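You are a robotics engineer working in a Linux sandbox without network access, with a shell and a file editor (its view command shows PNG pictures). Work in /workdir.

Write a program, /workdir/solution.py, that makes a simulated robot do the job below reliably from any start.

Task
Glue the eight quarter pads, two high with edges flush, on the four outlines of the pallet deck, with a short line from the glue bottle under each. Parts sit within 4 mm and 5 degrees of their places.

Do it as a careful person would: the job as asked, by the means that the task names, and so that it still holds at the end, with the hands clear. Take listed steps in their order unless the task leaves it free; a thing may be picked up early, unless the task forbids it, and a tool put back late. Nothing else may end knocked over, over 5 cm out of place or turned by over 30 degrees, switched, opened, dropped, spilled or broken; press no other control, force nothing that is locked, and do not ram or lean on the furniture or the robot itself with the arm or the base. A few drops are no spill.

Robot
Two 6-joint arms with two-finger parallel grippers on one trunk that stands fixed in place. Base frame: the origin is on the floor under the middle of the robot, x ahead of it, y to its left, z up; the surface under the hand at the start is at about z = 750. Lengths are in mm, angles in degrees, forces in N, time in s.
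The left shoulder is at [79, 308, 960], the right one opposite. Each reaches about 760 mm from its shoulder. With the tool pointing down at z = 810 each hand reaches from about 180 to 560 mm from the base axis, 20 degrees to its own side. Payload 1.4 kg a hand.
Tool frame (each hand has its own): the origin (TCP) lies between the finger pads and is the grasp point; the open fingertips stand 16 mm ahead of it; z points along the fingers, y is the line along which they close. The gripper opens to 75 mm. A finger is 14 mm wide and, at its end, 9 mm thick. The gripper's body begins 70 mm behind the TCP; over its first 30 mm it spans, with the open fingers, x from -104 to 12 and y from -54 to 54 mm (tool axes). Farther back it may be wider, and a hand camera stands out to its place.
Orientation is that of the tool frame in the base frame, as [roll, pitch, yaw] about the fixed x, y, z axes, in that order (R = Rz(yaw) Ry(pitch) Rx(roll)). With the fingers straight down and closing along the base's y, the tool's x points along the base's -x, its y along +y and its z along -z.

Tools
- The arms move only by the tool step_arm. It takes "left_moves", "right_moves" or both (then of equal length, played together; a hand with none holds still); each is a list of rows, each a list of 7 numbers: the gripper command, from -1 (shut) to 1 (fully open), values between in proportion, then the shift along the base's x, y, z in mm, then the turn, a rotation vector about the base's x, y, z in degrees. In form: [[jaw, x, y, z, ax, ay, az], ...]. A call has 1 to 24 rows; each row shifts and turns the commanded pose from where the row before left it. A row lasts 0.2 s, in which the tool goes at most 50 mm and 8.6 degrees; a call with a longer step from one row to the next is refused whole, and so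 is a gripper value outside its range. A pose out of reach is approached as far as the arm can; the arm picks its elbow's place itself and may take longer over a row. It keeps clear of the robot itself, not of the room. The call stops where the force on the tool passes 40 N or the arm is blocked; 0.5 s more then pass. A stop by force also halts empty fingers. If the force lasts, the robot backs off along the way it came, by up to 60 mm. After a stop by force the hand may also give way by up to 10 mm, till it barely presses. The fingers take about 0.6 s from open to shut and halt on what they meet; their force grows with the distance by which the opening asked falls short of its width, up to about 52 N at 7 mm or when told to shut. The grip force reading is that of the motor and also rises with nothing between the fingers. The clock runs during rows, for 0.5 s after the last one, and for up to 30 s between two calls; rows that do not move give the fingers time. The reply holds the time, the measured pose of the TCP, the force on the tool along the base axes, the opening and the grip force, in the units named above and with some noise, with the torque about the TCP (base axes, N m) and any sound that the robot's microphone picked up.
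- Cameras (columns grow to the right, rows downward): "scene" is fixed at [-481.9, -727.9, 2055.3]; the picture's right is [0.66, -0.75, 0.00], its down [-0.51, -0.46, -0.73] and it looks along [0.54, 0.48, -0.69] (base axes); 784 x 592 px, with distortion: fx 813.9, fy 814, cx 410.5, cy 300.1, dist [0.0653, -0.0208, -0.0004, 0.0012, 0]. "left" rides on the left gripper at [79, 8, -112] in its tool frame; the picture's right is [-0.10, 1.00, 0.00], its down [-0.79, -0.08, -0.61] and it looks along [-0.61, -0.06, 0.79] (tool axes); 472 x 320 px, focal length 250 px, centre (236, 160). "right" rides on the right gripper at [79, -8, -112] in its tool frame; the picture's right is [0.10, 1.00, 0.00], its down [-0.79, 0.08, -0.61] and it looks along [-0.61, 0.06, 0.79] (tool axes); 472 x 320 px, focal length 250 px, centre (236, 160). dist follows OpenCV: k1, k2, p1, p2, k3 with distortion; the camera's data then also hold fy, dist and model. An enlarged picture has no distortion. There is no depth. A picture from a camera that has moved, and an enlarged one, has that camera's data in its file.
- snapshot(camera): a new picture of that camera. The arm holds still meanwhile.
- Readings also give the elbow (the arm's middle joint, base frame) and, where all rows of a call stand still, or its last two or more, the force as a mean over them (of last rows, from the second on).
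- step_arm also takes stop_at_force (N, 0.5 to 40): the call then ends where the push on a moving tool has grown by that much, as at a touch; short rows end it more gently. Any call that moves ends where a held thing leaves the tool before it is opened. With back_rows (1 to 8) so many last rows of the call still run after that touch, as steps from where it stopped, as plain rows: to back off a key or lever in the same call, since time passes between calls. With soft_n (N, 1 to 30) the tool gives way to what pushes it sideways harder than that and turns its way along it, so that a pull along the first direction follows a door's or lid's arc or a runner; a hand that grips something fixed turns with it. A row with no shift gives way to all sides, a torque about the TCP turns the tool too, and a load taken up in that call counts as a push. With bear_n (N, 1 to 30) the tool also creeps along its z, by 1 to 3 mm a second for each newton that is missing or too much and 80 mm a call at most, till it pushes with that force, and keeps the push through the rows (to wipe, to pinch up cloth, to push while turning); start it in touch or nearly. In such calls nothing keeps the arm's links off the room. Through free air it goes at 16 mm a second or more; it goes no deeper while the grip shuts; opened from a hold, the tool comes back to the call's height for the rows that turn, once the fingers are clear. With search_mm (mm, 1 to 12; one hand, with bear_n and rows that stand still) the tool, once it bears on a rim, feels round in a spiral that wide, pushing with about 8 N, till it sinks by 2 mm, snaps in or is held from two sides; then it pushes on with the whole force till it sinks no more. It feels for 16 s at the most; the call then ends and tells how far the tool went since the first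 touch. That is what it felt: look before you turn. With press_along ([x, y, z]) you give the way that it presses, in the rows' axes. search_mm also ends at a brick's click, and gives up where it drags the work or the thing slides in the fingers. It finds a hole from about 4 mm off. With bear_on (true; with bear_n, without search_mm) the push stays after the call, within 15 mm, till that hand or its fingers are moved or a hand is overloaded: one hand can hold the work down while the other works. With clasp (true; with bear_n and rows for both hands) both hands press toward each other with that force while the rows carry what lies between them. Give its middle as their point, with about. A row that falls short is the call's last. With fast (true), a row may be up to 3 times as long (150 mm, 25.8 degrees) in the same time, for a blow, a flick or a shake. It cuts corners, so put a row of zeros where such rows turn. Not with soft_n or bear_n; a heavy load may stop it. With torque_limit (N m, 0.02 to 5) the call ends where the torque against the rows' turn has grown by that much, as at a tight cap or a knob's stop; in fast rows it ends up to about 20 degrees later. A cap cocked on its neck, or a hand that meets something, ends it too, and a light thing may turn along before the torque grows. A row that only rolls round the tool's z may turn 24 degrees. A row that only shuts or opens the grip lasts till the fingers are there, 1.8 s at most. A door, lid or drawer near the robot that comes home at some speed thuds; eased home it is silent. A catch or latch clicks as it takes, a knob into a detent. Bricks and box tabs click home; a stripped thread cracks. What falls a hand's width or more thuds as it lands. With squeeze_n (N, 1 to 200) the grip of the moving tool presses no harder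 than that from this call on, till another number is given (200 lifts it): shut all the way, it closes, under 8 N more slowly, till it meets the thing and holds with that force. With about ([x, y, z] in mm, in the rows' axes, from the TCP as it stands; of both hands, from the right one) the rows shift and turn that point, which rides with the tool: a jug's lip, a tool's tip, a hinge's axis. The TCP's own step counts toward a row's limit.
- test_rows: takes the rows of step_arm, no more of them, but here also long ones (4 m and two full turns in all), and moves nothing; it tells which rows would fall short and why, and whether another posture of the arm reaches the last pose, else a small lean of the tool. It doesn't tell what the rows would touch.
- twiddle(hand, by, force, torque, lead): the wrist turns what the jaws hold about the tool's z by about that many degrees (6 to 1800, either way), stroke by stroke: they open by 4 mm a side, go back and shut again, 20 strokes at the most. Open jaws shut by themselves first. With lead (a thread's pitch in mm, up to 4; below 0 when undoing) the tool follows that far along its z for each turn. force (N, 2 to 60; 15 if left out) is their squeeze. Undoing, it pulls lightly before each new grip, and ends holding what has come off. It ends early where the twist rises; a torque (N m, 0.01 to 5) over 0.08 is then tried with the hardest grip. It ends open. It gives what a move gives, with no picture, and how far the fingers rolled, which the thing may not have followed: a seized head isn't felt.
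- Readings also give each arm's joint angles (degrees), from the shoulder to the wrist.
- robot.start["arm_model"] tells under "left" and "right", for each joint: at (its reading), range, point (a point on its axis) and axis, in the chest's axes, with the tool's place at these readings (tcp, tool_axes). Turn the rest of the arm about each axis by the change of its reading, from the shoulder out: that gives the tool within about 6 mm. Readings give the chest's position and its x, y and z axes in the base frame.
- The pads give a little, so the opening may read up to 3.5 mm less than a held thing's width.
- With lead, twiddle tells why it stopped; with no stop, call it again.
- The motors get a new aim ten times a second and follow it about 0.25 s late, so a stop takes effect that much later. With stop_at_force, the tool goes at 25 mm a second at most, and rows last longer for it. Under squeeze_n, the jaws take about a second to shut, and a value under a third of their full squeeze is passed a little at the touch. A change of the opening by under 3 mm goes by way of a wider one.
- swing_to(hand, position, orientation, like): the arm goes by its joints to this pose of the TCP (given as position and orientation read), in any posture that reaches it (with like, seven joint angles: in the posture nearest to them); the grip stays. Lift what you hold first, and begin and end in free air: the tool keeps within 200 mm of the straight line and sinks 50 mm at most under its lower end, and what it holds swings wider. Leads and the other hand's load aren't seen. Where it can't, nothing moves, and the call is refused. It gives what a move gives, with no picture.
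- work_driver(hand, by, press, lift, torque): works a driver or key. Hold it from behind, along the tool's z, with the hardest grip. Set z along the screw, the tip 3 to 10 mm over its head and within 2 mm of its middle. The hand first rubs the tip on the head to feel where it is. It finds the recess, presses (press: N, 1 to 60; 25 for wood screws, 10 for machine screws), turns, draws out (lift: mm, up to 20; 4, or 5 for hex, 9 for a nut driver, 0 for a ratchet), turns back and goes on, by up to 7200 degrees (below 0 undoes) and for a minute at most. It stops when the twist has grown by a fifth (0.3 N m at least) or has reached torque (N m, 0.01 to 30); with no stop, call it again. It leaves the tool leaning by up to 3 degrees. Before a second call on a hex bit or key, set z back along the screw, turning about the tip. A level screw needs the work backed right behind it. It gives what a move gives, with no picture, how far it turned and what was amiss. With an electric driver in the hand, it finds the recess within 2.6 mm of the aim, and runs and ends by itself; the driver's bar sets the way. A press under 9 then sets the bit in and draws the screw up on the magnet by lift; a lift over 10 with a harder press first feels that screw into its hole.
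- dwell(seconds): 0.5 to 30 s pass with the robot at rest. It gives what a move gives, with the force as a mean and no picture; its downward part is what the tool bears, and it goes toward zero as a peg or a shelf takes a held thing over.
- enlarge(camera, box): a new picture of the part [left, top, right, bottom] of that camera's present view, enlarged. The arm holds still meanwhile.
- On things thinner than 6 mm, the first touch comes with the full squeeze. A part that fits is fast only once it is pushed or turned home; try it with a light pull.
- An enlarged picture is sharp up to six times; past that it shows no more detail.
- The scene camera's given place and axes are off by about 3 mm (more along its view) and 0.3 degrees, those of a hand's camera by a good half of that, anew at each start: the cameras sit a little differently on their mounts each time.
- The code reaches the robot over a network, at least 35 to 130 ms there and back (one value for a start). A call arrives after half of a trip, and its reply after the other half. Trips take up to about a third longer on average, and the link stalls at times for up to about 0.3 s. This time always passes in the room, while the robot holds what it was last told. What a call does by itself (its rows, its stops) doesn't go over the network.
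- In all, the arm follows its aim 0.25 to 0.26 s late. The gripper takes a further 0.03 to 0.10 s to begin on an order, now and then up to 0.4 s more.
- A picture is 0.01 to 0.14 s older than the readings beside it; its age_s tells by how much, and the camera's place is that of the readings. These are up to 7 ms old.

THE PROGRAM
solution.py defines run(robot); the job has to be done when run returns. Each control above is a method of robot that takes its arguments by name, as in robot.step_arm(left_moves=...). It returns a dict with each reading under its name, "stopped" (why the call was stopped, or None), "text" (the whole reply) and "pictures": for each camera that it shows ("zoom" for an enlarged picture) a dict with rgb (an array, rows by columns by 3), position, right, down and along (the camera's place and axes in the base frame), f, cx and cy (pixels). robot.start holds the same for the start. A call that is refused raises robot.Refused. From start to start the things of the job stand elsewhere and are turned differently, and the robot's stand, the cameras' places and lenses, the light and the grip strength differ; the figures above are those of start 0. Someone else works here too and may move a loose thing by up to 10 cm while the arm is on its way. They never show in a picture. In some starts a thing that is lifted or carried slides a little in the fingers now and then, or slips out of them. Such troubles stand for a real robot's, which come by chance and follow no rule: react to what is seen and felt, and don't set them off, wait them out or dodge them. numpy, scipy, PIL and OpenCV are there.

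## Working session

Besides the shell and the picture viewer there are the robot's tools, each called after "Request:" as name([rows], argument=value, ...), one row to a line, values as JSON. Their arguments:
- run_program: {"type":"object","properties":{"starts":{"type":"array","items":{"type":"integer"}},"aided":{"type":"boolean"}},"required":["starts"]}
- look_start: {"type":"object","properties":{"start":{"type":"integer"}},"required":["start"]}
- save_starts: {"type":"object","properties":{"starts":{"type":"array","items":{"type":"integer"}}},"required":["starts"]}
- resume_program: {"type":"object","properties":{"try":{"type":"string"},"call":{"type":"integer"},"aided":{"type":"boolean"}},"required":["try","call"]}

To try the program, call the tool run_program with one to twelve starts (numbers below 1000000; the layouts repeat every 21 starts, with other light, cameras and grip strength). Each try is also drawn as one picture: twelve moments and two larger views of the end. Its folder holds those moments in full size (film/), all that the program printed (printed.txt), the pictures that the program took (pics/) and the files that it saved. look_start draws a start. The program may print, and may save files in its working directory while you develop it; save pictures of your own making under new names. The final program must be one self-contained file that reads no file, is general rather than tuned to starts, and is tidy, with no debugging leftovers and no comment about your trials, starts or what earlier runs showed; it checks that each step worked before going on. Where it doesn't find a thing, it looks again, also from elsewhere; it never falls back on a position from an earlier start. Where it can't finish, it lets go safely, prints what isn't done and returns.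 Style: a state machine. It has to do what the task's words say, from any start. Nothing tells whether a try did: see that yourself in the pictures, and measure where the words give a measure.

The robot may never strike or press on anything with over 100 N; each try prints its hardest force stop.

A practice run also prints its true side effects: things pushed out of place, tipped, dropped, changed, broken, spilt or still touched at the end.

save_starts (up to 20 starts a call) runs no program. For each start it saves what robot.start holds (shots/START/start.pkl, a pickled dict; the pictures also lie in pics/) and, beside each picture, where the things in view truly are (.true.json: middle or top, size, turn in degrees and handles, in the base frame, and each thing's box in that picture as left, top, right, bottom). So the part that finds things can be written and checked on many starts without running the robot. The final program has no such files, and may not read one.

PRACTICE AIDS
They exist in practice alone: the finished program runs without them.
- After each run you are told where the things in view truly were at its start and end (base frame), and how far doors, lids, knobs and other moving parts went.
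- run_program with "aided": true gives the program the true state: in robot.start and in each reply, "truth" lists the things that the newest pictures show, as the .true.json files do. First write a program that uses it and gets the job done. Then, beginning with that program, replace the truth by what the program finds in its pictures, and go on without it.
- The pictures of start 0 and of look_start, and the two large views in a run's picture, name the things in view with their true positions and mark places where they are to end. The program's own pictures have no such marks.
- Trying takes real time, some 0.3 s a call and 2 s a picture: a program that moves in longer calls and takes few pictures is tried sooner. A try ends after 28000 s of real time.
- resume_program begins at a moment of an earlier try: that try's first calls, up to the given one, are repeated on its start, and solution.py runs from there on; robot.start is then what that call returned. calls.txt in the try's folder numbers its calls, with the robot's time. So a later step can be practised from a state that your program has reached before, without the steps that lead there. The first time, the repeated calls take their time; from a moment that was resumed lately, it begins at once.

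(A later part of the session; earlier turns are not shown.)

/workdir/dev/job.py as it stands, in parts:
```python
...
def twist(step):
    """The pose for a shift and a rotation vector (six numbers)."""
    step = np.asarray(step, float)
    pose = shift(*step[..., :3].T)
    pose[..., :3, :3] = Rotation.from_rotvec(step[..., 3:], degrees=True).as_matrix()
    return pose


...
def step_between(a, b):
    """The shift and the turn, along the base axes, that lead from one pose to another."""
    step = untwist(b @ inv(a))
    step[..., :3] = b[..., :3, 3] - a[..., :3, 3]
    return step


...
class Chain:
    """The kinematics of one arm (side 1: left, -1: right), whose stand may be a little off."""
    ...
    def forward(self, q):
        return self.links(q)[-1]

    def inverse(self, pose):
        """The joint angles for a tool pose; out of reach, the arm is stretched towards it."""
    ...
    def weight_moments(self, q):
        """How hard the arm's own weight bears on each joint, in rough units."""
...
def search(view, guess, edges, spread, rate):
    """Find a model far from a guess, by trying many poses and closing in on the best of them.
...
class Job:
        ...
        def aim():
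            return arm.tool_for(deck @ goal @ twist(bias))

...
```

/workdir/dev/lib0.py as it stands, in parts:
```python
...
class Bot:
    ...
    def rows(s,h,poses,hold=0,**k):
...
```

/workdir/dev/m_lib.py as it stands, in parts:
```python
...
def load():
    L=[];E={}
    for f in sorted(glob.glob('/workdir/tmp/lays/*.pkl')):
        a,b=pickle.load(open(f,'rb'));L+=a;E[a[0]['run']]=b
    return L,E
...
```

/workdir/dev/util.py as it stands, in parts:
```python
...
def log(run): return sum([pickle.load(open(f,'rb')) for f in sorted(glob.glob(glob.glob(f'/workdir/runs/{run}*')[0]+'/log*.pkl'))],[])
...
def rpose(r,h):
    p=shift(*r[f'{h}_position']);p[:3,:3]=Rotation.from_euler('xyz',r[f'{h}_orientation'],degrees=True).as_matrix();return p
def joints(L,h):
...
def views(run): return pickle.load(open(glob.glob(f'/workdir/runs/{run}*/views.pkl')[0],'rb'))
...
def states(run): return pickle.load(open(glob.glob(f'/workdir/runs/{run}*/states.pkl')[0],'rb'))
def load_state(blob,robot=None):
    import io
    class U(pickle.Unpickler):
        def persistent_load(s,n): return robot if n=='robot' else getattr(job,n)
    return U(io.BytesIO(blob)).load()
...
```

View /workdir/tmp/m.png

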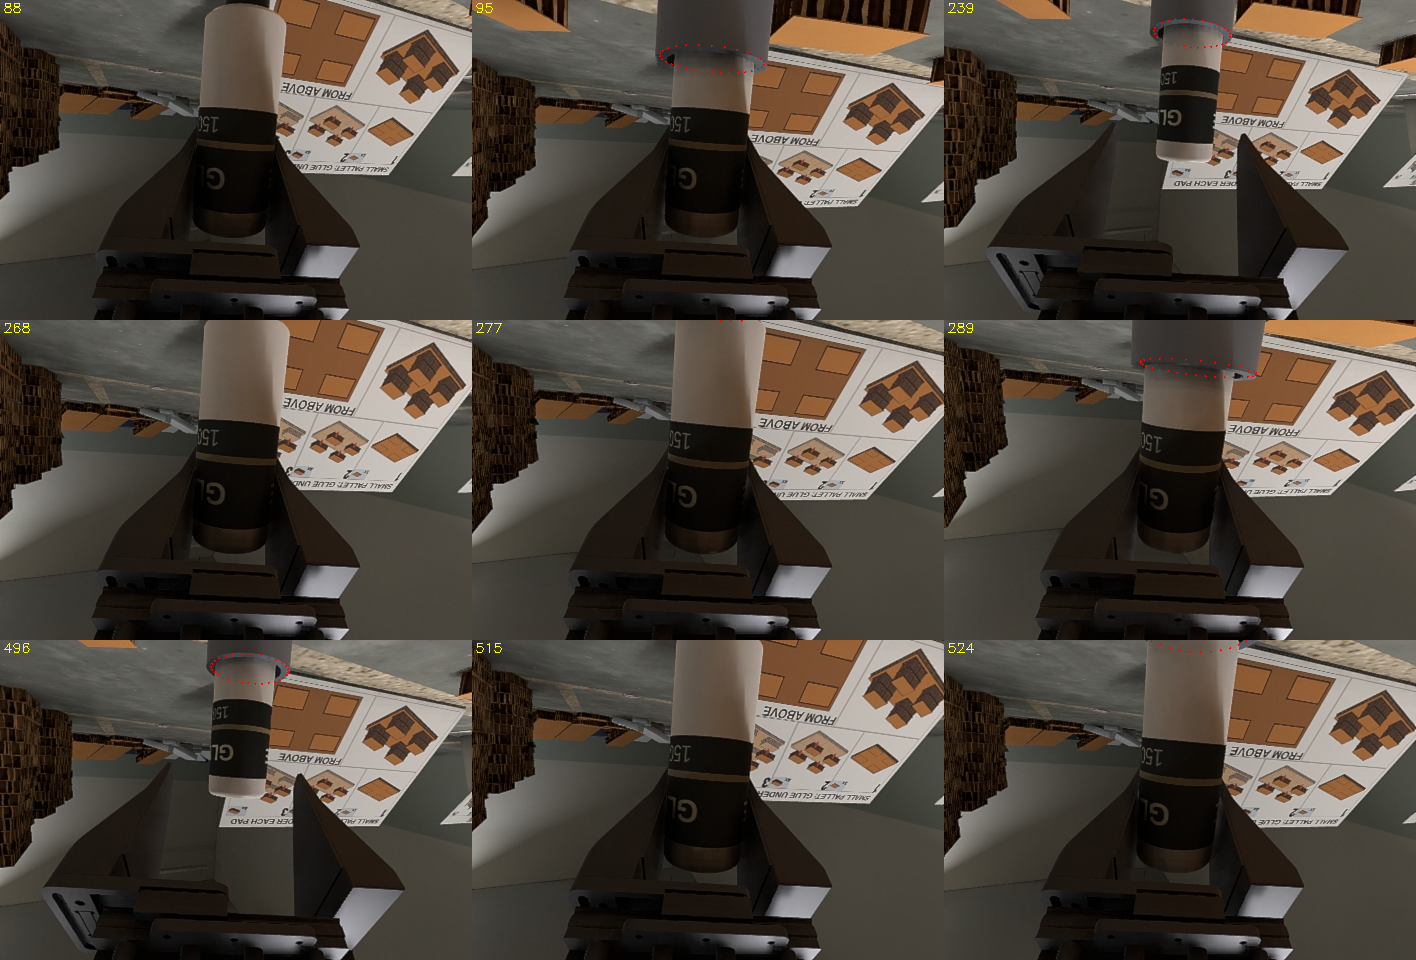

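```bash
cd /workdir/dev; cat > t27.py <<'E'
from util import *
run,h,a,b=sys.argv[1],sys.argv[2],int(sys.argv[3]),int(sys.argv[4]);L=log(run)
S=states(run);k=max(k for k in S if k<=a);J=load_state(S[k][1]);A=[x for x in J.arms if x.hand==h][0]
print('errors',A.errors[:18],'lead',A.lead)
for i,aims,q,r in joints(L,h):
    if a<=i<=b: print(i,len(aims),'aim',aims[-1].round(1),'read',q.round(1),'diff',(aims[-1]-q).round(1),'span',(aims.max(0)-aims.min(0)).round(1), 'OOR' if 'out of reach' in r['text'] else '')
E
python t27.py 028_start54 left 190 236; python t27.py 028_start54 right 86 96; python t27.py 028_start54 right 200 216;  python t27.py 028_start54 right 262 290
```

```text
errors [ 0.43  0.07  0.03 -2.47 -0.87 -2.11  0.    0.02  0.    0.29  0.1   0.    0.14  0.01  0.02  0.06  0.04  0.04] lead [ 0.09 -0.15 -0.1  -0.03  0.25  0.18]
190 2 aim [  8.7  64.8  66.   72.5  91.1 102.2] read [  8.9  58.8  62.1  62.4  81.3 100.8] diff [-0.2  6.   3.9 10.   9.8  1.4] span [0. 0. 0. 0. 0. 0.] 
191 2 aim [  8.7  64.8  66.   72.9  91.6 102.2] read [  8.8  58.8  62.   62.5  81.4 100.8] diff [-0.   6.   4.  10.4 10.2  1.5] span [0. 0. 0. 0. 0. 0.] 
192 2 aim [  8.7  64.8  66.   73.3  91.4 102.2] read [  8.7  58.8  62.   62.6  81.4 100.8] diff [ 0.1  6.   4.  10.7 10.   1.5] span [0. 0. 0. 0. 0. 0.] 
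193 2 aim [  8.7  64.8  66.   73.6  91.  102.2] read [  8.8  58.9  61.9  62.7  81.4 100.8] diff [-0.   5.9  4.1 10.9  9.6  1.4] span [0. 0. 0. 0. 0. 0.] 
194 2 aim [  8.7  64.8  66.   74.   91.2 102.2] read [  8.7  58.8  61.9  62.6  81.4 100.8] diff [ 0.   6.   4.1 11.3  9.8  1.4] span [0. 0. 0. 0. 0. 0.] 
195 3 aim [  8.7  66.   66.   73.6  91.2 102.2] read [  8.8  58.9  62.2  62.7  81.5 100.7] diff [-0.1  7.2  3.8 10.9  9.7  1.5] span [0.  0.3 0.  0.  0.  0. ] 
196 3 aim [  8.7  66.4  66.   73.6  91.2 102.2] read [  8.7  58.9  62.1  62.8  81.5 100.8] diff [-0.   7.5  3.9 10.8  9.7  1.4] span [0.  0.2 0.  0.  0.  0. ] 
199 2 aim [  8.7  67.1  66.3  73.7  92.  102.2] read [  8.8  59.   62.1  62.9  81.6 100.7] diff [-0.1  8.1  4.2 10.8 10.4  1.5] span [0. 0. 0. 0. 0. 0.] 
201 2 aim [  8.7  67.1  66.3  73.7  92.  102.2] read [  8.6  59.4  61.7  61.6  80.7 100.7] diff [ 0.1  7.7  4.7 12.  11.3  1.6] span [0. 0. 0. 0. 0. 0.] 
203 2 aim [  8.6  59.4  61.7  61.6  80.7 100.7] read [  8.6  59.3  61.7  61.8  80.9 100.7] diff [ 0.   0.  -0.  -0.2 -0.2 -0.1] span [0. 0. 0. 0. 0. 0.] 
204 10 aim [  8.2  54.8  54.6  72.6  80.5 100.3] read [  8.3  55.8  55.7  74.2  81.6 100.8] diff [-0.1 -1.  -1.1 -1.6 -1.2 -0.4] span [0.  3.4 6.4 9.8 0.  0.9] 
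205 17 aim [-59.8 -13.5 107.   67.2  91.1   2.4] read [-61.  -14.9 109.4  64.6  92.9   2.2] diff [ 1.2  1.5 -2.3  2.6 -1.8  0.2] span [65.7 66.  49.4  5.5  9.4 94.6] 
206 3 aim [-58.5 -11.5 105.4  68.8  89.9   3.7] read [-59.9 -13.9 109.   65.2  92.4   2.6] diff [ 1.4  2.5 -3.6  3.6 -2.6  1.1] span [0.5 0.9 1.  1.5 0.6 0.2] 
221 17 aim [  1.6  58.7  52.6  63.2  82.2 -37.8] read [  0.7  50.6  67.4  53.3  82.8 -36.8] diff [  0.9   8.1 -14.8   9.8  -0.7  -1. ] span [58.  68.2 52.3  1.8  8.1 39. ] 
222 6 aim [  0.6  59.2  52.5  64.7  83.4 -38.3] read [  0.1  51.3  67.3  54.   83.3 -37.7] diff [  0.5   7.9 -14.8  10.7   0.1  -0.6] span [ 0.3  5.4 10.9  8.3  1.   1. ] 
224 5 aim [  0.6  60.7  55.3  61.2  83.9 -37.3] read [  0.2  53.1  69.   51.   84.3 -37.4] diff [  0.5   7.6 -13.7  10.1  -0.4   0.1] span [0.  5.5 7.8 4.1 0.6 0.9] 
225 9 aim [  0.6  60.7  55.3  61.3  83.1 -38.2] read [  0.1  52.8  69.6  50.6  84.2 -37.8] diff [  0.5   7.9 -14.3  10.7  -1.1  -0.4] span [ 0.   4.9 10.6  7.5  0.8  0.9] 
226 10 aim [  1.4  60.7  55.3  61.3  83.  -37.2] read [  0.4  53.3  68.6  51.6  84.  -37.2] diff [  1.    7.4 -13.4   9.7  -1.    0. ] span [ 0.8  5.2 11.3  8.   0.2  1. ] 
227 9 aim [  1.4  60.7  55.3  61.3  83.  -38.3] read [  0.5  53.1  69.   51.3  84.1 -37.8] diff [  0.9   7.6 -13.7   9.9  -1.1  -0.5] span [ 0.   4.7 10.3  7.   0.   1.1] 
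229 7 aim [  0.6  63.1  58.1  56.   82.9 -37.3] read [ -0.4  55.6  71.1  45.9  84.9 -37.7] diff [  1.    7.5 -13.1  10.2  -1.9   0.4] span [0.8 6.7 7.7 2.4 0.1 1. ] 
230 9 aim [  1.7  63.1  58.1  56.   82.4 -37.1] read [  0.5  55.6  71.2  45.9  84.1 -37.5] diff [  1.3   7.6 -13.1  10.1  -1.7   0.3] span [ 0.4  4.8 10.   7.4  0.8  0.2] 
231 9 aim [  0.9  63.1  58.1  56.   82.3 -37.2] read [  0.3  55.8  70.9  46.2  83.5 -37.4] diff [  0.6   7.4 -12.8   9.8  -1.2   0.3] span [ 0.8  4.8 10.1  7.4  0.   0. ] 
232 9 aim [  0.8  63.1  58.1  56.   83.4 -38. ] read [  0.2  55.4  71.6  45.5  83.6 -37.5] diff [  0.6   7.7 -13.6  10.5  -0.2  -0.5] span [0.2 4.6 9.8 7.1 0.5 0.9] 
233 2 aim [  0.8  63.1  58.1  56.   83.4 -38. ] read [  0.2  56.   70.6  46.8  83.5 -37.5] diff [  0.6   7.2 -12.5   9.2  -0.1  -0.5] span [0. 0. 0. 0. 0. 0.] 
235 2 aim [  0.8  63.1  58.1  56.   83.4 -38. ] read [ -0.4  55.9  70.5  45.6  84.6 -37.8] diff [  1.2   7.3 -12.4  10.5  -1.2  -0.2] span [0. 0. 0. 0. 0. 0.] 
236 10 aim [  0.2  51.9  63.1  57.7  84.2 -38.4] read [ -0.5  47.   75.8  47.9  84.7 -38. ] diff [  0.7   4.9 -12.7   9.9  -0.5  -0.3] span [0.  4.4 5.  9.4 0.  0. ] 
errors [-1.06  0.07  0.03  0.82 -0.41  2.49  0.    0.02  0.    0.24  0.1  -0.    0.13  0.06  0.05  0.05  0.04  0.06] lead [ 0.56 -0.8   0.91  0.24  0.49  0.25]
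86 7 aim [ 35.4   5.5 137.8 -27.6  85.6  -5.1] read [ 35.1   7.6 137.8 -26.6  84.8  -4.9] diff [ 0.3 -2.1 -0.  -1.   0.8 -0.2] span [0.6 4.7 3.4 5.7 0.9 0.6] 
87 14 aim [27.1 46.9 64.9  5.4 96.   1.3] read [27.2 48.3 61.8  8.9 95.3  0.5] diff [-0.  -1.4  3.2 -3.4  0.6  0.8] span [ 8.3 43.4 74.4 32.8 10.5  6.4] 
89 5 aim [26.9 44.5 66.9  3.  95.2  1.4] read [27.  47.5 65.   5.9 95.2  0.7] diff [-0.1 -3.   2.  -2.9  0.1  0.6] span [0.3 0.8 2.9 2.6 0.1 0.1] 
90 7 aim [26.8 47.8 71.6 -3.8 95.2  0.5] read [27.  48.4 69.8 -0.7 95.2  0.7] diff [-0.2 -0.6  1.8 -3.1 -0.1 -0.2] span [0.1 1.5 4.4 6.  0.1 0.9] 
91 5 aim [26.7 48.3 71.6 -4.  95.1  0.4] read [26.8 48.9 70.2 -1.5 95.1  0.6] diff [-0.1 -0.6  1.5 -2.4 -0.  -0.3] span [0.1 0.7 0.2 0.2 0.1 0.1] 
92 3 aim [27.5 48.6 70.4 -2.6 95.1  0.3] read [27.2 49.3 69.4 -0.5 95.1  0.3] diff [ 0.4 -0.8  1.  -2.1 -0.   0. ] span [0.  0.1 0.1 0.2 0.  0. ] 
93 3 aim [27.5 46.9 71.6 -3.8 95.1  1.4] read [27.2 49.2 69.8 -1.1 95.1  0.6] diff [ 0.3 -2.2  1.9 -2.8 -0.   0.8] span [0.  0.  0.2 0.1 0.  0.1] 
94 9 aim [27.5 52.4 75.6 -8.9 95.   1.5] read [27.3 52.5 73.2 -7.  95.3  0.9] diff [ 0.2 -0.   2.3 -1.9 -0.3  0.5] span [0.  3.  3.4 6.1 0.  0.1] 
96 2 aim [27.5 52.4 75.6 -8.9 95.   1.5] read [27.3 52.5 73.4 -7.5 95.3  1. ] diff [ 0.2 -0.   2.2 -1.4 -0.2  0.5] span [0. 0. 0. 0. 0. 0.] 
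errors [-1.06  0.07  0.03  0.82 -0.41  2.49  0.    0.02  0.    0.24  0.1  -0.    0.13  0.06  0.05  0.05  0.04  0.06] lead [-0.41 -0.51  0.86 -0.2  -0.41 -0.31]
207 21 aim [  3.3  45.5  81.9  25.8  66.2 -40.9] read [  3.1  46.3  78.4  27.8  66.3 -41.2] diff [ 0.3 -0.8  3.4 -1.9 -0.1  0.3] span [61.6 58.5 33.5 52.  24.7 39.8] 
209 5 aim [  3.7  47.3  83.8  21.5  67.3 -39.4] read [  3.1  48.   80.6  23.3  66.4 -40.6] diff [ 0.5 -0.7  3.2 -1.8  0.8  1.2] span [0.4 1.1 2.6 3.9 0.5 0.8] 
210 3 aim [  3.9  45.4  84.   21.1  67.6 -39. ] read [  3.4  47.9  80.9  23.   66.8 -40. ] diff [ 0.5 -2.4  3.1 -1.9  0.9  1. ] span [0.2 0.1 0.5 0.2 0.2 0.2] 
211 3 aim [  4.   45.2  84.   21.   67.8 -39. ] read [  3.7  47.9  80.9  22.5  67.3 -39.8] diff [ 0.3 -2.7  3.1 -1.6  0.5  0.8] span [0.  0.1 0.4 0.1 0.1 0. ] 
212 3 aim [  3.1  45.2  84.   22.1  66.9 -40. ] read [  3.3  47.8  80.9  23.   66.9 -40.2] diff [-0.2 -2.7  3.1 -0.9  0.1  0.1] span [0.1 0.1 0.4 0.1 0.1 0.1] 
214 7 aim [  3.1  50.2  85.6  15.9  67.  -39.1] read [  3.   48.9  81.9  19.   65.8 -39.6] diff [ 0.1  1.3  3.7 -3.1  1.1  0.5] span [0.  2.8 2.2 4.6 0.  0.9] 
216 2 aim [  3.1  50.2  85.6  15.9  67.  -39.1] read [  3.   49.   81.9  18.7  65.7 -39.6] diff [ 0.2  1.3  3.7 -2.9  1.2  0.5] span [0. 0. 0. 0. 0. 0.] 
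errors [-1.06  0.07  0.03  0.82 -0.41  2.49  0.    0.02  0.    0.24  0.1  -0.    0.13  0.06  0.05  0.05  0.04  0.06] lead [ 0.39 -1.6   1.6  -0.43  0.64  0.53]
263 5 aim [ 43.6  18.1 128.2 -28.8  92.5   0. ] read [ 42.5  18.9 127.  -26.7  91.2  -1.3] diff [ 1.1 -0.8  1.2 -2.1  1.3  1.4] span [0.2 2.  1.3 3.  0.1 0.1] 
264 24 aim [ 37.7  15.3 137.1 -25.4  87.5  -3.4] read [ 37.5  16.1 133.6 -31.5  85.2  -3. ] diff [ 0.3 -0.7  3.4  6.1  2.3 -0.4] span [6.  6.  7.7 3.6 5.  3.5] 
265 11 aim [ 34.9  13.3 139.8 -26.1  85.2  -4.8] read [ 34.8  14.2 136.3 -32.2  83.1  -4.7] diff [ 0.1 -0.9  3.5  6.1  2.1 -0.1] span [2.5 1.8 2.4 0.6 2.1 1.3] 
266 7 aim [ 34.9   7.  134.8 -25.9  85.6  -4.9] read [ 34.1  10.2 134.3 -25.8  84.1  -5.3] diff [ 0.8 -3.2  0.5 -0.2  1.5  0.4] span [0.5 4.9 3.4 6.1 1.1 0.7] 
267 14 aim [27.7 46.8 64.1  6.  97.   2.3] read [27.4 48.9 60.6  8.7 95.9  1.1] diff [ 0.3 -2.1  3.4 -2.7  1.1  1.2] span [ 7.1 41.3 72.1 32.  11.4  7.1] 
269 6 aim [27.5 44.3 66.8  2.3 96.2  1.2] read [27.2 48.5 63.   5.7 95.7  0.8] diff [ 0.3 -4.3  3.8 -3.4  0.5  0.4] span [0.3 1.2 3.9 3.8 0.2 1.1] 
270 5 aim [27.3 44.3 66.8  1.7 96.1  1.2] read [27.1 48.5 63.3  4.9 95.7  0.8] diff [ 0.2 -4.2  3.5 -3.1  0.4  0.4] span [0.2 0.9 1.7 1.1 0.1 0. ] 
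271 3 aim [27.3 44.3 66.8  1.3 96.1  1.2] read [27.  48.4 63.6  4.2 95.8  0.8] diff [ 0.2 -4.1  3.2 -2.9  0.3  0.3] span [0.  0.4 0.7 0.2 0.  0. ] 
272 7 aim [27.3 47.8 71.4 -5.2 96.   1.1] read [27.  49.6 68.5 -2.4 95.7  0.8] diff [ 0.3 -1.7  2.8 -2.8  0.2  0.3] span [0.  0.9 5.3 5.6 0.1 0. ] 
273 5 aim [27.3 46.3 71.4 -4.1 95.9  1.1] read [26.9 49.6 68.3 -1.7 95.2  0.7] diff [ 0.4 -3.4  3.1 -2.4  0.6  0.4] span [0.  1.6 1.  1.1 0.1 0. ] 
274 3 aim [28.1 46.3 71.4 -5.4 96.8  2. ] read [27.4 49.7 68.2 -2.1 96.   1. ] diff [ 0.8 -3.5  3.1 -3.4  0.7  1. ] span [0.1 0.1 0.6 0.2 0.1 0.9] 
275 5 aim [27.4 46.3 71.4 -5.6 95.9  1.1] read [27.  49.6 68.4 -2.6 95.5  0.7] diff [ 0.3 -3.3  3.  -3.   0.4  0.3] span [0.8 0.3 1.2 0.1 0.3 1. ] 
276 11 aim [ 28.1  51.8  75.3 -10.4  96.6   2. ] read [27.4 51.2 71.3 -8.4 96.   0.8] diff [ 0.8  0.6  4.  -2.   0.6  1.2] span [0.8 2.9 4.5 6.  0.8 1. ] 
278 6 aim [ 28.9  45.4  76.7 -14.6  97.7   0.7] read [ 28.1  49.4  73.2 -10.9  96.8   0.3] diff [ 0.8 -4.   3.5 -3.7  0.8  0.4] span [0.6 4.  3.  3.2 0.8 0.7] 
279 3 aim [ 28.1  45.4  76.7 -15.   97.    1.7] read [ 27.7  49.3  73.6 -11.7  96.5   0.6] diff [ 0.4 -3.9  3.1 -3.3  0.5  1.1] span [0.8 0.4 0.8 0.2 0.  0. ] 
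280 3 aim [ 28.9  45.4  76.7 -13.8  97.7   0.8] read [ 28.1  49.3  73.6 -11.6  97.    0.3] diff [ 0.8 -3.9  3.1 -2.1  0.8  0.5] span [0.  0.3 0.6 0.1 0.1 0. ] 
281 3 aim [ 28.1  45.4  76.7 -13.5  96.9   1.7] read [ 27.8  49.2  73.7 -11.6  96.6   0.6] diff [ 0.3 -3.8  2.9 -2.   0.3  1.2] span [0.  0.3 0.6 0.1 0.1 0. ] 
282 10 aim [ 28.1  51.5  79.8 -19.2  97.6   1.7] read [ 27.7  50.7  76.  -17.4  97.1   0.8] diff [ 0.4  0.8  3.9 -1.8  0.5  0.9] span [0.  3.  3.7 5.8 0.7 0. ] 
284 7 aim [ 27.   43.6  83.5 -23.4  96.2  -0.1] read [ 26.7  47.4  80.8 -20.7  96.   -0.2] diff [ 0.3 -3.8  2.7 -2.7  0.2  0.1] span [1.  5.3 5.  3.2 1.2 1.4] 
285 3 aim [ 27.   43.6  83.5 -22.1  96.1  -0.3] read [ 26.6  47.3  80.8 -20.2  95.7  -0.2] diff [ 0.4 -3.7  2.7 -2.   0.5 -0.1] span [0.  0.3 0.4 0.1 0.  0.1] 
286 3 aim [ 27.8  43.6  83.5 -23.2  97.   -0.5] read [ 27.   47.3  80.7 -20.2  96.1  -0.5] diff [ 0.8 -3.7  2.8 -3.   0.9  0. ] span [0.  0.3 0.4 0.  0.1 0.1] 
287 3 aim [ 27.8  43.6  83.5 -23.3  96.3  -0.5] read [ 27.1  47.3  80.8 -20.4  96.   -0.5] diff [ 0.7 -3.7  2.7 -2.9  0.3  0. ] span [0.  0.3 0.5 0.1 0.  0. ] 
288 9 aim [ 27.1  50.2  86.  -27.9  96.2  -0.5] read [ 26.9  51.5  82.5 -25.2  95.7  -0.8] diff [ 0.2 -1.3  3.4 -2.7  0.5  0.3] span [0.8 3.5 2.8 5.8 0.  0. ] 
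290 2 aim [ 27.1  50.2  86.  -27.9  96.2  -0.5] read [ 26.7  51.5  82.5 -26.   95.6  -0.8] diff [ 0.3 -1.3  3.4 -1.8  0.7  0.3] span [0. 0. 0. 0. 0. 0.] 
```

```bash
cd /workdir/dev; cat > f1.py <<'E'
from util import *
import os
out={}
for d in sorted(glob.glob('/workdir/runs/02[78]_start*')):
    run=os.path.basename(d);L=log(run);S=states(run);VS=views(run)
    T=[l for l in open(d+'/trace.txt') if '==' in l]
    st=sorted((int(l.split('#')[1].split()[0]),l.split('==')[1].split()[0]) for l in T)
    for h in ('left','right'):
        c=Chain(1 if h=='left' else -1);aim=rpose(L[0][2],h);rows=[];seg=0;last=c.inverse(aim);rising=np.zeros(6)
        for i,(n,k,r) in enumerate(L):
            if n=='step_arm' and f'{h}_moves' in k and 'text' in r:
                m=re.search(r'out of reach.*?row (\d+)',r['text']);A=[]
                for row in k[f'{h}_moves'][:int(m[1]) if m else 24]:
                    t=twist([0,0,0,*row[4:]])@aim;t[:3,3]=aim[:3,3]+row[1:4];aim=t;A.append(aim)
                    q=c.inverse(aim);mv=np.abs(q-last)>.03;rising=np.where(mv,np.sign(q-last),rising);last=np.where(mv,q,last)
                state=[s for j,s in st if j<i][-1]
                if r['stopped'] or m: aim=rpose(r,h);seg+=1;continue
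                rows.append(dict(i=i,aim=aim,read=rpose(r,h),rising=rising.copy(),n=len(A),seg=seg,state=state,w=r[f'{h}_gripper_width'],gf=r[f'{h}_grip_force'],F=r[f'{h}_force'],still=not np.any(k[f'{h}_moves'][-1][1:]),A=np.array(A)))
        out[run,h]=dict(rows=rows,start=rpose(L[0][2],h))
pickle.dump(out,open('/workdir/tmp/aims.pkl','wb'))
E
python f1.py; cat > f2.py <<'E'
from util import *
D=pickle.load(open('/workdir/tmp/aims.pkl','rb'))
def corr(A,c):
    P=twist(np.r_[0,0,0,c[3:]])@A;P[...,:3,3]=A[...,:3,3]+c[:3];return P
al=[]
for (run,h),d in D.items():
    R=[r for r in d['rows'] if r['seg']==0 and r['gf']<3 and r['w']>60 and r['n']>=5 and r['still'] and r['read'][2,3]>800]
    if len(R)<15: continue
    ch=Chain(1 if h=='left' else -1);A=np.array([r['aim'] for r in R]);Q=ch.inverse(np.array([r['read'] for r in R]));S=np.array([r['rising'] for r in R]);W=ch.weight_moments(Q)
    # rotation offset lives in the tool frame (rows multiply from the left)
    def res(x):
        P=A@twist(np.r_[0,0,0,x[3:6]]);P[:,:3,3]=A[:,:3,3]+x[:3]
        return (ch.inverse(P)-Q-x[6:12]*S-x[12:18]*W)
    f=least_squares(lambda x:np.r_[res(x).ravel()/.2,x[12:]/1,x[:6]/20],np.zeros(18),loss='soft_l1');x=f.x
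    print(run[4:],h[0],len(R),'c',x[:6].round(1),'fr',x[6:12].round(2),'sag',x[13:17].round(2),'rms',np.sqrt((res(x)**2).mean(0)).round(2))
    al.append(x)
print(np.mean(al,0),np.std(al,0))
E
python f2.py
```

```text
start22 l 39 c [-0.4  0.3 -0.6 -0.   0.   0.1] fr [0.17 0.7  0.47 0.46 0.16 0.39] sag [-0.02  0.   -0.01  0.81] rms [0.2  0.29 0.34 0.32 0.2  0.22]
start22 r 38 c [-1.5  0.   2.9 -0.  -0.4 -0.2] fr [0.11 0.67 0.53 0.51 0.21 0.39] sag [-0.01 -0.03 -0.05  1.31] rms [0.26 0.45 0.5  0.36 0.21 0.27]
start23 l 47 c [ 0.6 -0.  -0.2 -0.2  0.1 -0.2] fr [0.29 0.7  0.58 0.4  0.25 0.34] sag [ 0.01 -0.03 -0.09  0.36] rms [0.23 0.36 0.39 0.29 0.26 0.27]
start23 r 20 c [-0.2  1.  -0.3 -0.2 -0.2 -0.1] fr [0.22 0.88 0.32 0.29 0.25 0.38] sag [-0.01  0.02 -0.19  1.19] rms [0.1  0.3  0.29 0.2  0.19 0.18]
start26 l 53 c [-1.9 -0.8 -1.7 -0.2  0.  -0.1] fr [0.26 0.8  0.42 0.44 0.3  0.42] sag [-0.02  0.04 -0.21  1.  ] rms [0.22 0.32 0.57 0.45 0.3  0.31]
start26 r 16 c [ 0.3  0.8  0.5 -0.  -0.  -0.1] fr [0.2  0.72 0.5  0.45 0.35 0.46] sag [ 0.01 -0.08  0.46  1.  ] rms [0.19 0.23 0.19 0.25 0.29 0.29]
start29 l 36 c [ 0.5 -0.  -0.3  0.1  0.1 -0.1] fr [0.3  0.63 0.49 0.33 0.25 0.42] sag [ 0.02 -0.04 -0.11  1.03] rms [0.11 0.29 0.36 0.33 0.36 0.34]
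start29 r 51 c [ 2.1 -0.6 -0.6 -0.1 -0.1 -0. ] fr [0.24 0.84 0.61 0.46 0.31 0.34] sag [-0.01 -0.02 -0.07  0.56] rms [0.29 0.47 0.43 0.29 0.22 0.27]
start32 l 44 c [ 1.8  1.1 -1.7 -0.1  0.2  0. ] fr [0.19 0.84 0.51 0.38 0.21 0.39] sag [-0.02 -0.01 -0.23  1.97] rms [0.23 0.53 0.5  0.32 0.27 0.29]
start32 r 32 c [-0.2  0.5 -0.6  0.1  0.2 -0. ] fr [0.23 0.83 0.66 0.47 0.21 0.34] sag [ 0.    0.01 -0.26  0.63] rms [0.13 0.23 0.35 0.3  0.13 0.15]
start34 l 51 c [ 2.8  1.  -0.6 -0.1  0.1 -0.1] fr [0.22 0.66 0.51 0.53 0.25 0.43] sag [-0.02  0.01 -0.06  0.7 ] rms [0.36 0.55 0.66 0.4  0.25 0.33]
start34 r 28 c [-0.9  1.1 -0.5 -0.   0.   0.1] fr [0.22 0.79 0.48 0.33 0.25 0.27] sag [-0.   -0.03  0.18  0.51] rms [0.21 0.32 0.41 0.28 0.28 0.25]
start35 l 59 c [ 1.7  1.  -1.8 -0.1  0.1 -0.2] fr [0.31 0.8  0.54 0.45 0.18 0.3 ] sag [-0.03  0.03 -0.37  1.71] rms [0.26 0.45 0.41 0.3  0.25 0.25]
start35 r 32 c [-0.5 -0.2 -0.7 -0.1 -0.1 -0.1] fr [0.29 0.74 0.75 0.55 0.19 0.42] sag [-0.01 -0.   -0.46  0.52] rms [0.2  0.22 0.28 0.26 0.28 0.26]
start36 l 64 c [-0.4  0.6 -0.8  0.   0.1  0.1] fr [0.28 0.77 0.52 0.4  0.29 0.29] sag [-0.   -0.01 -0.12 -0.02] rms [0.14 0.35 0.38 0.27 0.26 0.21]
start36 r 18 c [ 0.4 -0.1 -0.6 -0.  -0.1 -0.1] fr [0.23 0.71 0.42 0.31 0.31 0.31] sag [ 0.   -0.   -0.25  0.96] rms [0.14 0.27 0.36 0.27 0.25 0.14]
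start37 l 38 c [-0.2  0.1 -0.7 -0.1 -0.  -0.1] fr [0.26 0.72 0.5  0.3  0.3  0.38] sag [-0.01  0.   -0.33  1.31] rms [0.13 0.25 0.32 0.29 0.31 0.17]
start37 r 59 c [ 4.2 -0.3 -2.3 -0.  -0.2  0.2] fr [0.26 0.94 0.52 0.37 0.31 0.36] sag [-0.01  0.02 -0.34  0.54] rms [0.31 0.53 0.62 0.53 0.27 0.31]
start40 l 47 c [ 0.   1.2 -0.8 -0.1  0.   0.3] fr [0.27 0.64 0.44 0.37 0.32 0.37] sag [-0.02  0.02 -0.27  0.56] rms [0.24 0.35 0.38 0.41 0.25 0.37]
start40 r 23 c [ 0.6  0.6  0.6  0.  -0.  -0. ] fr [0.25 0.73 0.55 0.46 0.32 0.29] sag [ 0.01 -0.06  0.16  0.73] rms [0.19 0.31 0.39 0.29 0.26 0.22]
start41 l 52 c [ 1.2  0.1 -0.9 -0.   0.3 -0.1] fr [0.2  0.73 0.39 0.36 0.3  0.31] sag [ 0.   -0.03  0.09  0.49] rms [0.18 0.45 0.47 0.32 0.22 0.25]
start41 r 21 c [ 0.2 -0.6 -0.8  0.1 -0.1 -0. ] fr [0.25 0.67 0.67 0.48 0.38 0.35] sag [-0.    0.01 -0.42  0.94] rms [0.15 0.26 0.44 0.34 0.21 0.21]
start43 l 45 c [ 1.5 -0.4 -0.7 -0.1  0.1  0. ] fr [0.16 0.72 0.5  0.42 0.21 0.39] sag [-0.01 -0.02 -0.09  0.75] rms [0.24 0.42 0.39 0.32 0.24 0.24]
start43 r 29 c [-0.1  0.6  0.5 -0.1 -0.   0. ] fr [0.15 0.78 0.46 0.33 0.25 0.27] sag [-0.   -0.04  0.07  0.38] rms [0.19 0.29 0.51 0.32 0.13 0.2 ]
start44 l 57 c [ 0.9 -1.7 -0.6 -0.1  0.1 -0.1] fr [0.3  0.75 0.63 0.39 0.29 0.33] sag [-0.   -0.01 -0.18  0.99] rms [0.29 0.4  0.48 0.34 0.25 0.37]
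start44 r 19 c [ 0.5  1.3 -3.  -0.1  0.1 -0.1] fr [0.22 0.7  0.67 0.66 0.17 0.41] sag [ 0.03  0.   -0.46  1.22] rms [0.21 0.36 0.63 0.44 0.15 0.27]
start45 l 25 c [ 0.5 -0.3 -0.2 -0.   0.  -0.1] fr [0.18 0.71 0.54 0.48 0.35 0.42] sag [-0.   -0.01 -0.13  0.47] rms [0.13 0.27 0.49 0.38 0.13 0.14]
start46 l 28 c [ 0.  -1.1 -0.4 -0.  -0.2  0.2] fr [0.27 0.68 0.37 0.38 0.3  0.45] sag [-0.02  0.03 -0.64  0.13] rms [0.17 0.21 0.34 0.3  0.27 0.19]
start47 l 76 c [ 0.1 -0.3 -2.9  0.1 -0.1 -0. ] fr [0.22 0.71 0.46 0.5  0.29 0.38] sag [-0.01  0.01 -0.39  0.75] rms [0.17 0.26 0.52 0.47 0.28 0.24]
start47 r 25 c [-0.1  1.1  0.4  0.1  0.   0. ] fr [0.2  0.68 0.73 0.58 0.29 0.36] sag [ 0.01 -0.05  0.45  0.38] rms [0.13 0.24 0.31 0.25 0.26 0.26]
start48 l 53 c [-0.9 -0.2 -2.1 -0.1  0.1 -0.2] fr [0.24 0.83 0.41 0.35 0.23 0.37] sag [-0.02  0.01 -0.16  0.41] rms [0.19 0.3  0.49 0.36 0.3  0.27]
start48 r 26 c [ 0.2  0.7 -0.3 -0.1  0.1 -0.1] fr [0.16 0.67 0.64 0.46 0.29 0.3 ] sag [ 0.01 -0.03  0.14  0.27] rms [0.14 0.25 0.31 0.24 0.19 0.24]
start50 l 47 c [ 0.4  0.1 -0.1 -0.  -0.1  0.2] fr [0.31 0.66 0.49 0.34 0.23 0.34] sag [-0.01  0.01 -0.37  0.69] rms [0.22 0.32 0.5  0.39 0.31 0.53]
start50 r 65 c [ 5.  -0.2 -0.6  0.1  0.3  0.1] fr [0.21 0.89 0.72 0.37 0.32 0.38] sag [ 0.01 -0.06  0.09  1.02] rms [0.35 0.69 0.94 0.54 0.24 0.37]
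start51 l 48 c [-0.8 -0.5 -1.3  0.1 -0.1 -0. ] fr [0.22 0.6  0.61 0.5  0.29 0.24] sag [-0.02  0.01 -0.29  1.1 ] rms [0.21 0.25 0.52 0.49 0.22 0.24]
start52 l 46 c [ 0.8  1.9 -0.8 -0.2  0.1  0. ] fr [0.17 0.76 0.55 0.47 0.34 0.36] sag [-0.03  0.04 -0.06  0.47] rms [0.33 0.49 0.55 0.35 0.25 0.31]
start52 r 28 c [-0.6 -0.2 -0.1  0.1 -0.2 -0. ] fr [0.27 0.79 0.59 0.37 0.41 0.37] sag [-0.01 -0.01 -0.18  0.95] rms [0.14 0.21 0.27 0.25 0.35 0.17]
start53 l 41 c [ 2.5  0.3 -1.9 -0.1  0.1 -0.1] fr [0.23 0.8  0.51 0.28 0.26 0.35] sag [-0.04  0.04 -0.22  1.32] rms [0.24 0.54 0.52 0.34 0.27 0.31]
start53 r 43 c [ 0.5 -0.9 -0.9  0.1  0.  -0.1] fr [0.26 0.85 0.64 0.46 0.28 0.33] sag [-0.01 -0.01 -0.01  0.69] rms [0.17 0.37 0.33 0.34 0.19 0.21]
start54 r 48 c [ 6.7 -0.4 -1.6  0.  -0.2 -0.3] fr [0.2  0.84 0.57 0.54 0.39 0.34] sag [-0.01  0.04 -0.36  0.07] rms [0.42 0.79 0.98 0.48 0.29 0.49]
start55 l 50 c [ 1.5  0.8 -1.1 -0.1  0.1 -0.1] fr [0.21 0.77 0.41 0.49 0.22 0.41] sag [-0.02  0.01 -0.07  0.82] rms [0.15 0.31 0.38 0.42 0.21 0.21]
start55 r 33 c [ 0.5  0.5 -2.   0.  -0.   0. ] fr [0.24 0.81 0.63 0.5  0.27 0.25] sag [ 0.    0.02 -0.28  0.4 ] rms [0.14 0.32 0.39 0.32 0.25 0.17]
[ 0.69  0.19 -0.76 -0.04  0.01 -0.03  0.23  0.75  0.54  0.43  0.27  0.36  0.   -0.01 -0.   -0.14  0.76  0.  ] [1.62 0.74 1.01 0.08 0.13 0.12 0.04 0.08 0.1  0.08 0.06 0.05 0.   0.01 0.03 0.23 0.41 0.  ]
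```

```bash
cd /workdir/dev; cat > f3.py <<'E'
from util import *
D=pickle.load(open('/workdir/tmp/aims.pkl','rb'))
run,h=sys.argv[1:3];d=D[run,h];ch=Chain(1 if h=='left' else -1)
FR=np.array([.23,.75,.54,.43,.27,.36]);SG=np.array([0,-.01,0,-.14,.76,0])
for r in d['rows']:
    if not int(sys.argv[3])<=r['i']<=int(sys.argv[4]): continue
    q=ch.inverse(r['read']);exp=ch.forward(q+FR*r['rising']+SG*ch.weight_moments(q))
    print(r['i'],r['state'][:9].ljust(9),r['n'],'pos',r['read'][:3,3].round(),'c',step_between(r['aim'],exp).round(1),'elb',q[2].round(),ch.inverse(r['A'])[:,2].min().round(),r['w'],r['gf'])
E
python f3.py 028_start54 right 0 110
```

```text
1 find_deck 12 pos [ 183. -517. 1020.] c [-0.9 -0.3 -0.6 -0.4  0.3 -0. ] elb 107.0 99.0 75.2 0.0
19 calibrate 21 pos [271.  69. 948.] c [ 0.5  0.1 -0.2  0.4  0.1  0.2] elb 81.0 80.0 75.2 0.1
21 calibrate 22 pos [ 473. -129.  951.] c [-0.8 -0.6 -1.   0.   0.2 -0. ] elb 68.0 63.0 75.2 0.1
23 calibrate 12 pos [329. -69. 951.] c [ 0.3  0.2  1.5 -0.1  0.2  0.2] elb 113.0 71.0 75.2 0.0
25 calibrate 9 pos [365. -32. 996.] c [-0.7  0.1  0.   0.4 -0.   0.1] elb 70.0 69.0 75.2 0.1
27 calibrate 10 pos [ 424. -123.  946.] c [-0.3 -0.6 -0.9 -0.3  0.1 -0.5] elb 93.0 72.0 75.2 0.0
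29 calibrate 9 pos [435. -68. 995.] c [-0.1  0.8  0.8  0.2  0.1  0.1] elb 51.0 51.0 75.2 0.0
31 calibrate 15 pos [273.  21. 950.] c [-0.3 -0.8  0.6 -0.3  0.1  0.1] elb 101.0 54.0 75.2 0.2
33 survey    9 pos [474.  -1. 985.] c [ 0.6 -0.2 -0.2 -0.1 -0.2  0. ] elb 59.0 58.0 75.2 0.0
35 survey    11 pos [ 333. -221.  947.] c [ 0.6 -1.2  0.6 -0.1 -0.5 -0. ] elb 113.0 63.0 75.2 0.0
37 survey    8 pos [ 522. -220.  911.] c [-0.6 -1.6 -1.5 -0.1  0.4  0. ] elb 89.0 88.0 75.2 0.1
39 survey    16 pos [ 187. -518. 1021.] c [-0.5 -0.1  0.8 -0.4  0.1  0. ] elb 107.0 86.0 75.2 0.0
49 survey    24 pos [ 406. -339.  912.] c [0.2 2.4 0.1 0.4 0.2 0.1] elb 101.0 91.0 75.2 0.1
50 survey    1 pos [ 406. -339.  912.] c [0.2 2.4 0.1 0.4 0.2 0.1] elb 101.0 101.0 75.2 0.1
52 take_bott 17 pos [599. -36. 904.] c [0.3 0.3 2.8 0.1 0.  0. ] elb 91.0 90.0 75.2 0.0
54 take_bott 9 pos [649. -20. 872.] c [ 1.4 -0.6  2.5  0.3 -0.5 -0.2] elb 74.0 73.0 75.2 0.1
55 take_bott 3 pos [647. -16. 872.] c [ 1.4 -0.7  2.5  0.1 -0.4  0.1] elb 73.0 73.0 75.2 0.0
56 take_bott 2 pos [647. -15. 873.] c [ 1.6  0.5  3.5  0.1 -0.4  0.2] elb 73.0 73.0 40.8 53.9
57 take_bott 11 pos [650. -17. 945.] c [ -3.   -1.2 -20.5  -1.4   2.5   0.3] elb 64.0 63.0 40.8 53.9
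59 draw_line 10 pos [525. 198. 912.] c [-4.5 -3.5 -9.7 -1.5  1.4 -0. ] elb 56.0 53.0 40.8 54.4
61 draw_line 6 pos [528. 195. 886.] c [ -5.1  -4.8 -14.1  -1.9   1.7  -0.2] elb 58.0 57.0 40.8 53.4
62 draw_line 24 pos [526. 178. 879.] c [13.5 25.5 50.8  7.1 -5.8  1.3] elb 67.0 59.0 40.8 53.9
63 draw_line 20 pos [527. 145. 879.] c [14.2 25.1 48.5  6.8 -5.9  1.4] elb 77.0 70.0 40.8 53.9
64 draw_line 7 pos [532. 136. 898.] c [ -1.9  -3.1 -16.9  -1.3   1.8   0.2] elb 75.0 75.0 40.8 53.9
65 draw_line 8 pos [531.  18. 907.] c [-3.  -2.7 -6.1 -1.   1.3  0.1] elb 102.0 74.0 40.8 54.3
67 draw_line 6 pos [528.  16. 878.] c [ -6.3  -0.2 -12.4  -1.3   1.9   0.6] elb 104.0 103.0 40.8 53.9
68 draw_line 3 pos [527.  18. 880.] c [ -3.5  -4.4 -14.3  -1.5   2.   -0.1] elb 104.0 104.0 40.8 53.9
69 draw_line 3 pos [528.  20. 883.] c [ -3.   -3.2 -14.3  -1.5   1.8   0.1] elb 104.0 103.0 40.8 53.3
70 draw_line 24 pos [525. -17. 876.] c [18.8 20.1 38.1  5.  -6.1  1.2] elb 111.0 105.0 40.8 53.7
71 draw_line 10 pos [526. -32. 876.] c [19.3 21.9 37.4  5.2 -6.3  1.5] elb 113.0 113.0 40.8 53.5
72 draw_line 7 pos [531. -44. 899.] c [ -1.9  -3.2 -14.3  -1.    2.    0.2] elb 111.0 111.0 40.8 53.9
73 draw_line 10 pos [400. 196. 907.] c [ -2.6  -4.1 -12.2  -2.1   1.3   0.2] elb 90.0 89.0 40.8 53.9
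75 draw_line 6 pos [406. 193. 887.] c [ -1.1  -5.6 -11.8  -1.9   1.2  -0. ] elb 92.0 91.0 40.8 54.1
76 draw_line 3 pos [403. 196. 884.] c [ -0.7  -5.6 -13.   -2.1   1.4  -0.1] elb 91.0 91.0 40.8 53.6
77 draw_line 24 pos [402. 163. 880.] c [13.9 26.  43.2  7.5 -4.4  0.9] elb 102.0 93.0 40.8 53.2
78 draw_line 12 pos [402. 142. 879.] c [13.9 25.6 41.5  7.2 -4.6  1. ] elb 107.0 105.0 40.8 53.1
79 draw_line 7 pos [408. 134. 900.] c [  0.5  -4.5 -14.4  -2.    1.5   0.1] elb 106.0 105.0 40.8 53.9
80 draw_line 8 pos [408.  19. 902.] c [ -0.5  -2.4 -10.   -1.4   1.5   0.2] elb 129.0 104.0 40.8 53.6
82 draw_line 5 pos [407.  14. 883.] c [ -2.   -3.  -10.8  -1.6   1.7   0.2] elb 131.0 130.0 40.8 53.3
83 draw_line 3 pos [405.  18. 883.] c [  0.7  -5.6 -11.2  -1.7   1.5  -0.2] elb 131.0 130.0 40.8 53.3
84 draw_line 24 pos [401. -17. 877.] c [18.2 20.3 33.1  5.6 -5.3  0.9] elb 137.0 132.0 40.8 53.0
85 draw_line 11 pos [402. -36. 877.] c [18.8 19.8 32.5  5.3 -5.5  1.2] elb 140.0 140.0 40.8 53.4
86 draw_line 7 pos [407. -42. 900.] c [  0.3  -2.8 -10.2  -1.1   1.7   0.1] elb 138.0 138.0 40.8 53.8
87 return_bo 14 pos [651. -14. 954.] c [  1.4  -1.2 -11.7  -1.2   1.9   0.3] elb 62.0 62.0 40.8 53.4
89 return_bo 5 pos [649. -16. 948.] c [ -0.7  -1.  -20.5  -1.5   2.6   0.3] elb 65.0 64.0 40.8 53.9
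90 return_bo 7 pos [649. -16. 923.] c [ -1.9  -1.  -12.1  -1.1   2.1   0.2] elb 70.0 67.0 40.8 54.0
91 return_bo 5 pos [651. -18. 917.] c [ -1.3  -2.2 -12.4  -0.9   1.9   0. ] elb 70.0 71.0 40.8 53.8
92 return_bo 3 pos [649. -14. 915.] c [ -0.5  -1.7 -11.3  -1.2   1.8   0.2] elb 69.0 70.0 40.8 53.5
93 return_bo 3 pos [649. -14. 916.] c [ -0.5  -1.6 -12.1  -1.3   1.8   0.2] elb 70.0 71.0 40.8 53.2
94 return_bo 9 pos [646. -14. 873.] c [ 3.1  1.6  2.  -0.2  0.   0.1] elb 73.0 72.0 40.8 54.2
96 return_bo 2 pos [647. -13. 873.] c [ 3.6  1.8  2.2 -0.1 -0.2  0.1] elb 73.0 76.0 74.6 0.1
97 return_bo 9 pos [597. -34. 896.] c [ 4.6 -0.2 -3.5 -0.5  0.1  0.2] elb 91.0 77.0 74.6 0.0
99 inspect_g 8 pos [444. -64. 873.] c [ 4.2 -0.5 -1.4 -0.2  0.1  0. ] elb 101.0 94.0 74.6 0.1
101 inspect_g 6 pos [360. -61. 894.] c [ 6.   1.  -0.8  0.  -0.1 -0.1] elb 98.0 99.0 74.6 0.2
103 inspect_g 7 pos [354.  81. 876.] c [ 3.1  1.8 -0.5 -0.4 -0.  -0. ] elb 91.0 92.0 74.6 0.2
105 pick      21 pos [ 191. -514. 1018.] c [ 5.4  0.9  0.4 -0.3 -0.1  0.1] elb 108.0 93.0 74.6 0.0
```

```bash
cd /workdir/dev; cat > f4.py <<'E'
from util import *
D=pickle.load(open('/workdir/tmp/aims.pkl','rb'))
FR=np.array([.23,.75,.54,.43,.27,.36]);SG=np.array([0,-.01,0,-.14,.76,0])
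for run,h in [('028_start50','right'),('027_start37','right'),('028_start53','left'),('027_start34','left'),('028_start54','right'),('027_start29','right'),('027_start22','right'),('028_start47','left')]:
    d=D[run,h];ch=Chain(1 if h=='left' else -1);s='';acc=[];last=None
    for r in d['rows']:
        if r['seg']: break
        q=ch.inverse(r['read']);exp=ch.forward(q+FR*r['rising']+SG*ch.weight_moments(q))
        free=r['gf']<3 and r['w']>60 and r['n']>=5 and r['still'] and r['read'][2,3]>800
        k='free' if free else 'B' if 38<r['w']<44 else 'P' if 48<r['w']<56 else 'pull' if r['w']<10 else None
        if k is None: continue
        if k!=last:
            if last=='free': s+=f' {np.mean(acc,0).round(1)}x{len(acc)}';acc=[]
            if k!='free': s+=' '+k
        last=k
        if free: acc.append(step_between(r['aim'],exp)[:3])
    print(run,h,s,np.mean(acc,0).round(1) if acc else '')
E
python f4.py
```

```text
028_start50 right  [ 0.  -0.6  0.8]x15 B [ 3.7 -0.5  0.6]x6 P [2.7 1.5 1.3]x4 B [3.6 0.6 0.3]x6 P [ 3.8 -0.3  0.5]x3 pull [ 4.3 -0.5 -0.3]x6 pull [ 4.4 -0.8  0.4]x3 B [ 4.4  0.3 -0.1]x3 B [ 5.1 -1.3  0.3]x3 B [ 7.7 -1.4 -1.7]x16 P 
027_start37 right  [-0.1  0.5 -0.2]x16 B [ 4.  -0.5 -0.7]x7 P [ 3.4  0.6 -0.3]x4 B [ 3.9 -0.8 -2.8]x4 P [ 4.7 -0.5 -1.2]x8 P [ 4.5 -0.6 -0.7]x3 B [ 6.7 -2.1 -5.1]x6 P [ 6.9 -2.6 -4.1]x4 B [ 6.5 -1.7 -5.8]x5 P [ 5.8 -0.5 -6.3]
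028_start53 left  [ 0.3 -0.7  0.9]x14 B [ 3.2  1.1 -3.3]x7 P [ 3.8  0.7 -3.7]x4 P [ 3.8  1.  -1.9]x9 B [ 6.3  0.7 -3.2]x7 P 
027_start34 left  [0.3 0.3 0.1]x14 B [ 1.6  1.1 -0.1]x8 P [ 1.7  0.  -0.6]x4 P [3.  2.5 0.2]x4 B [ 4.9  1.6 -2.5]x9 P [ 5.8  0.5 -0.4]x3 pull [ 3.7 -0.1 -2.3]x3 B [ 6.1  0.5 -2.1]x4 P [ 5.5 -0.7 -3.6]
028_start54 right  [-0.  -0.3  0.4]x14 B [ 6.   0.6 -0.4]x12 B [ 9.   0.1 -3.3]x5 P [ 8.   0.1 -2.6]x4 P [ 8.2 -0.5 -1.6]x9 pull [ 8.8 -2.  -1.1]x4 B 
027_start29 right  [-0.2 -0.8  0.4]x15 B [ 2.1 -1.4  0. ]x6 P [ 1.  -0.8 -1.5]x3 P [ 2.  -1.2  0.1]x3 pull [ 1.7 -0.4  0.3]x7 B [ 4.2 -1.7 -2.7]x6 P [ 4.6 -1.3 -1.8]x5 B [ 5.3 -3.3 -4.1]x4 P [ 3.7 -0.5 -3.5]
027_start22 right  [ 0.  -0.  -0.1]x15 B [-3.3 -0.1  3.4]x7 P [-4.  -0.8  2. ]x4 P [-2.5 -0.2  3.7]x7 P [-1.8 -1.6  2.8]x3 P [-2.6 -1.1  2.5]
028_start47 left  [ 0.5 -0.1  0.4]x19 B [-1.1 -0.4 -4. ]x7 P [-0.9 -1.1 -2.9]x3 P [-0.6  0.7 -3.7]x3 P [-0.1 -1.7 -2.6]x3 P [-0.8 -0.1 -3.3]x7 P [ 0.3  0.1 -2.4]x16 B [-0.4 -0.9 -2.5]x4 B [-0.3  0.6 -5.5]x7 P [-0.9  0.3 -7. ]x2 P [-1.4  0.1 -6.5]x3 P [-0.4 -0.2 -4.3]
```

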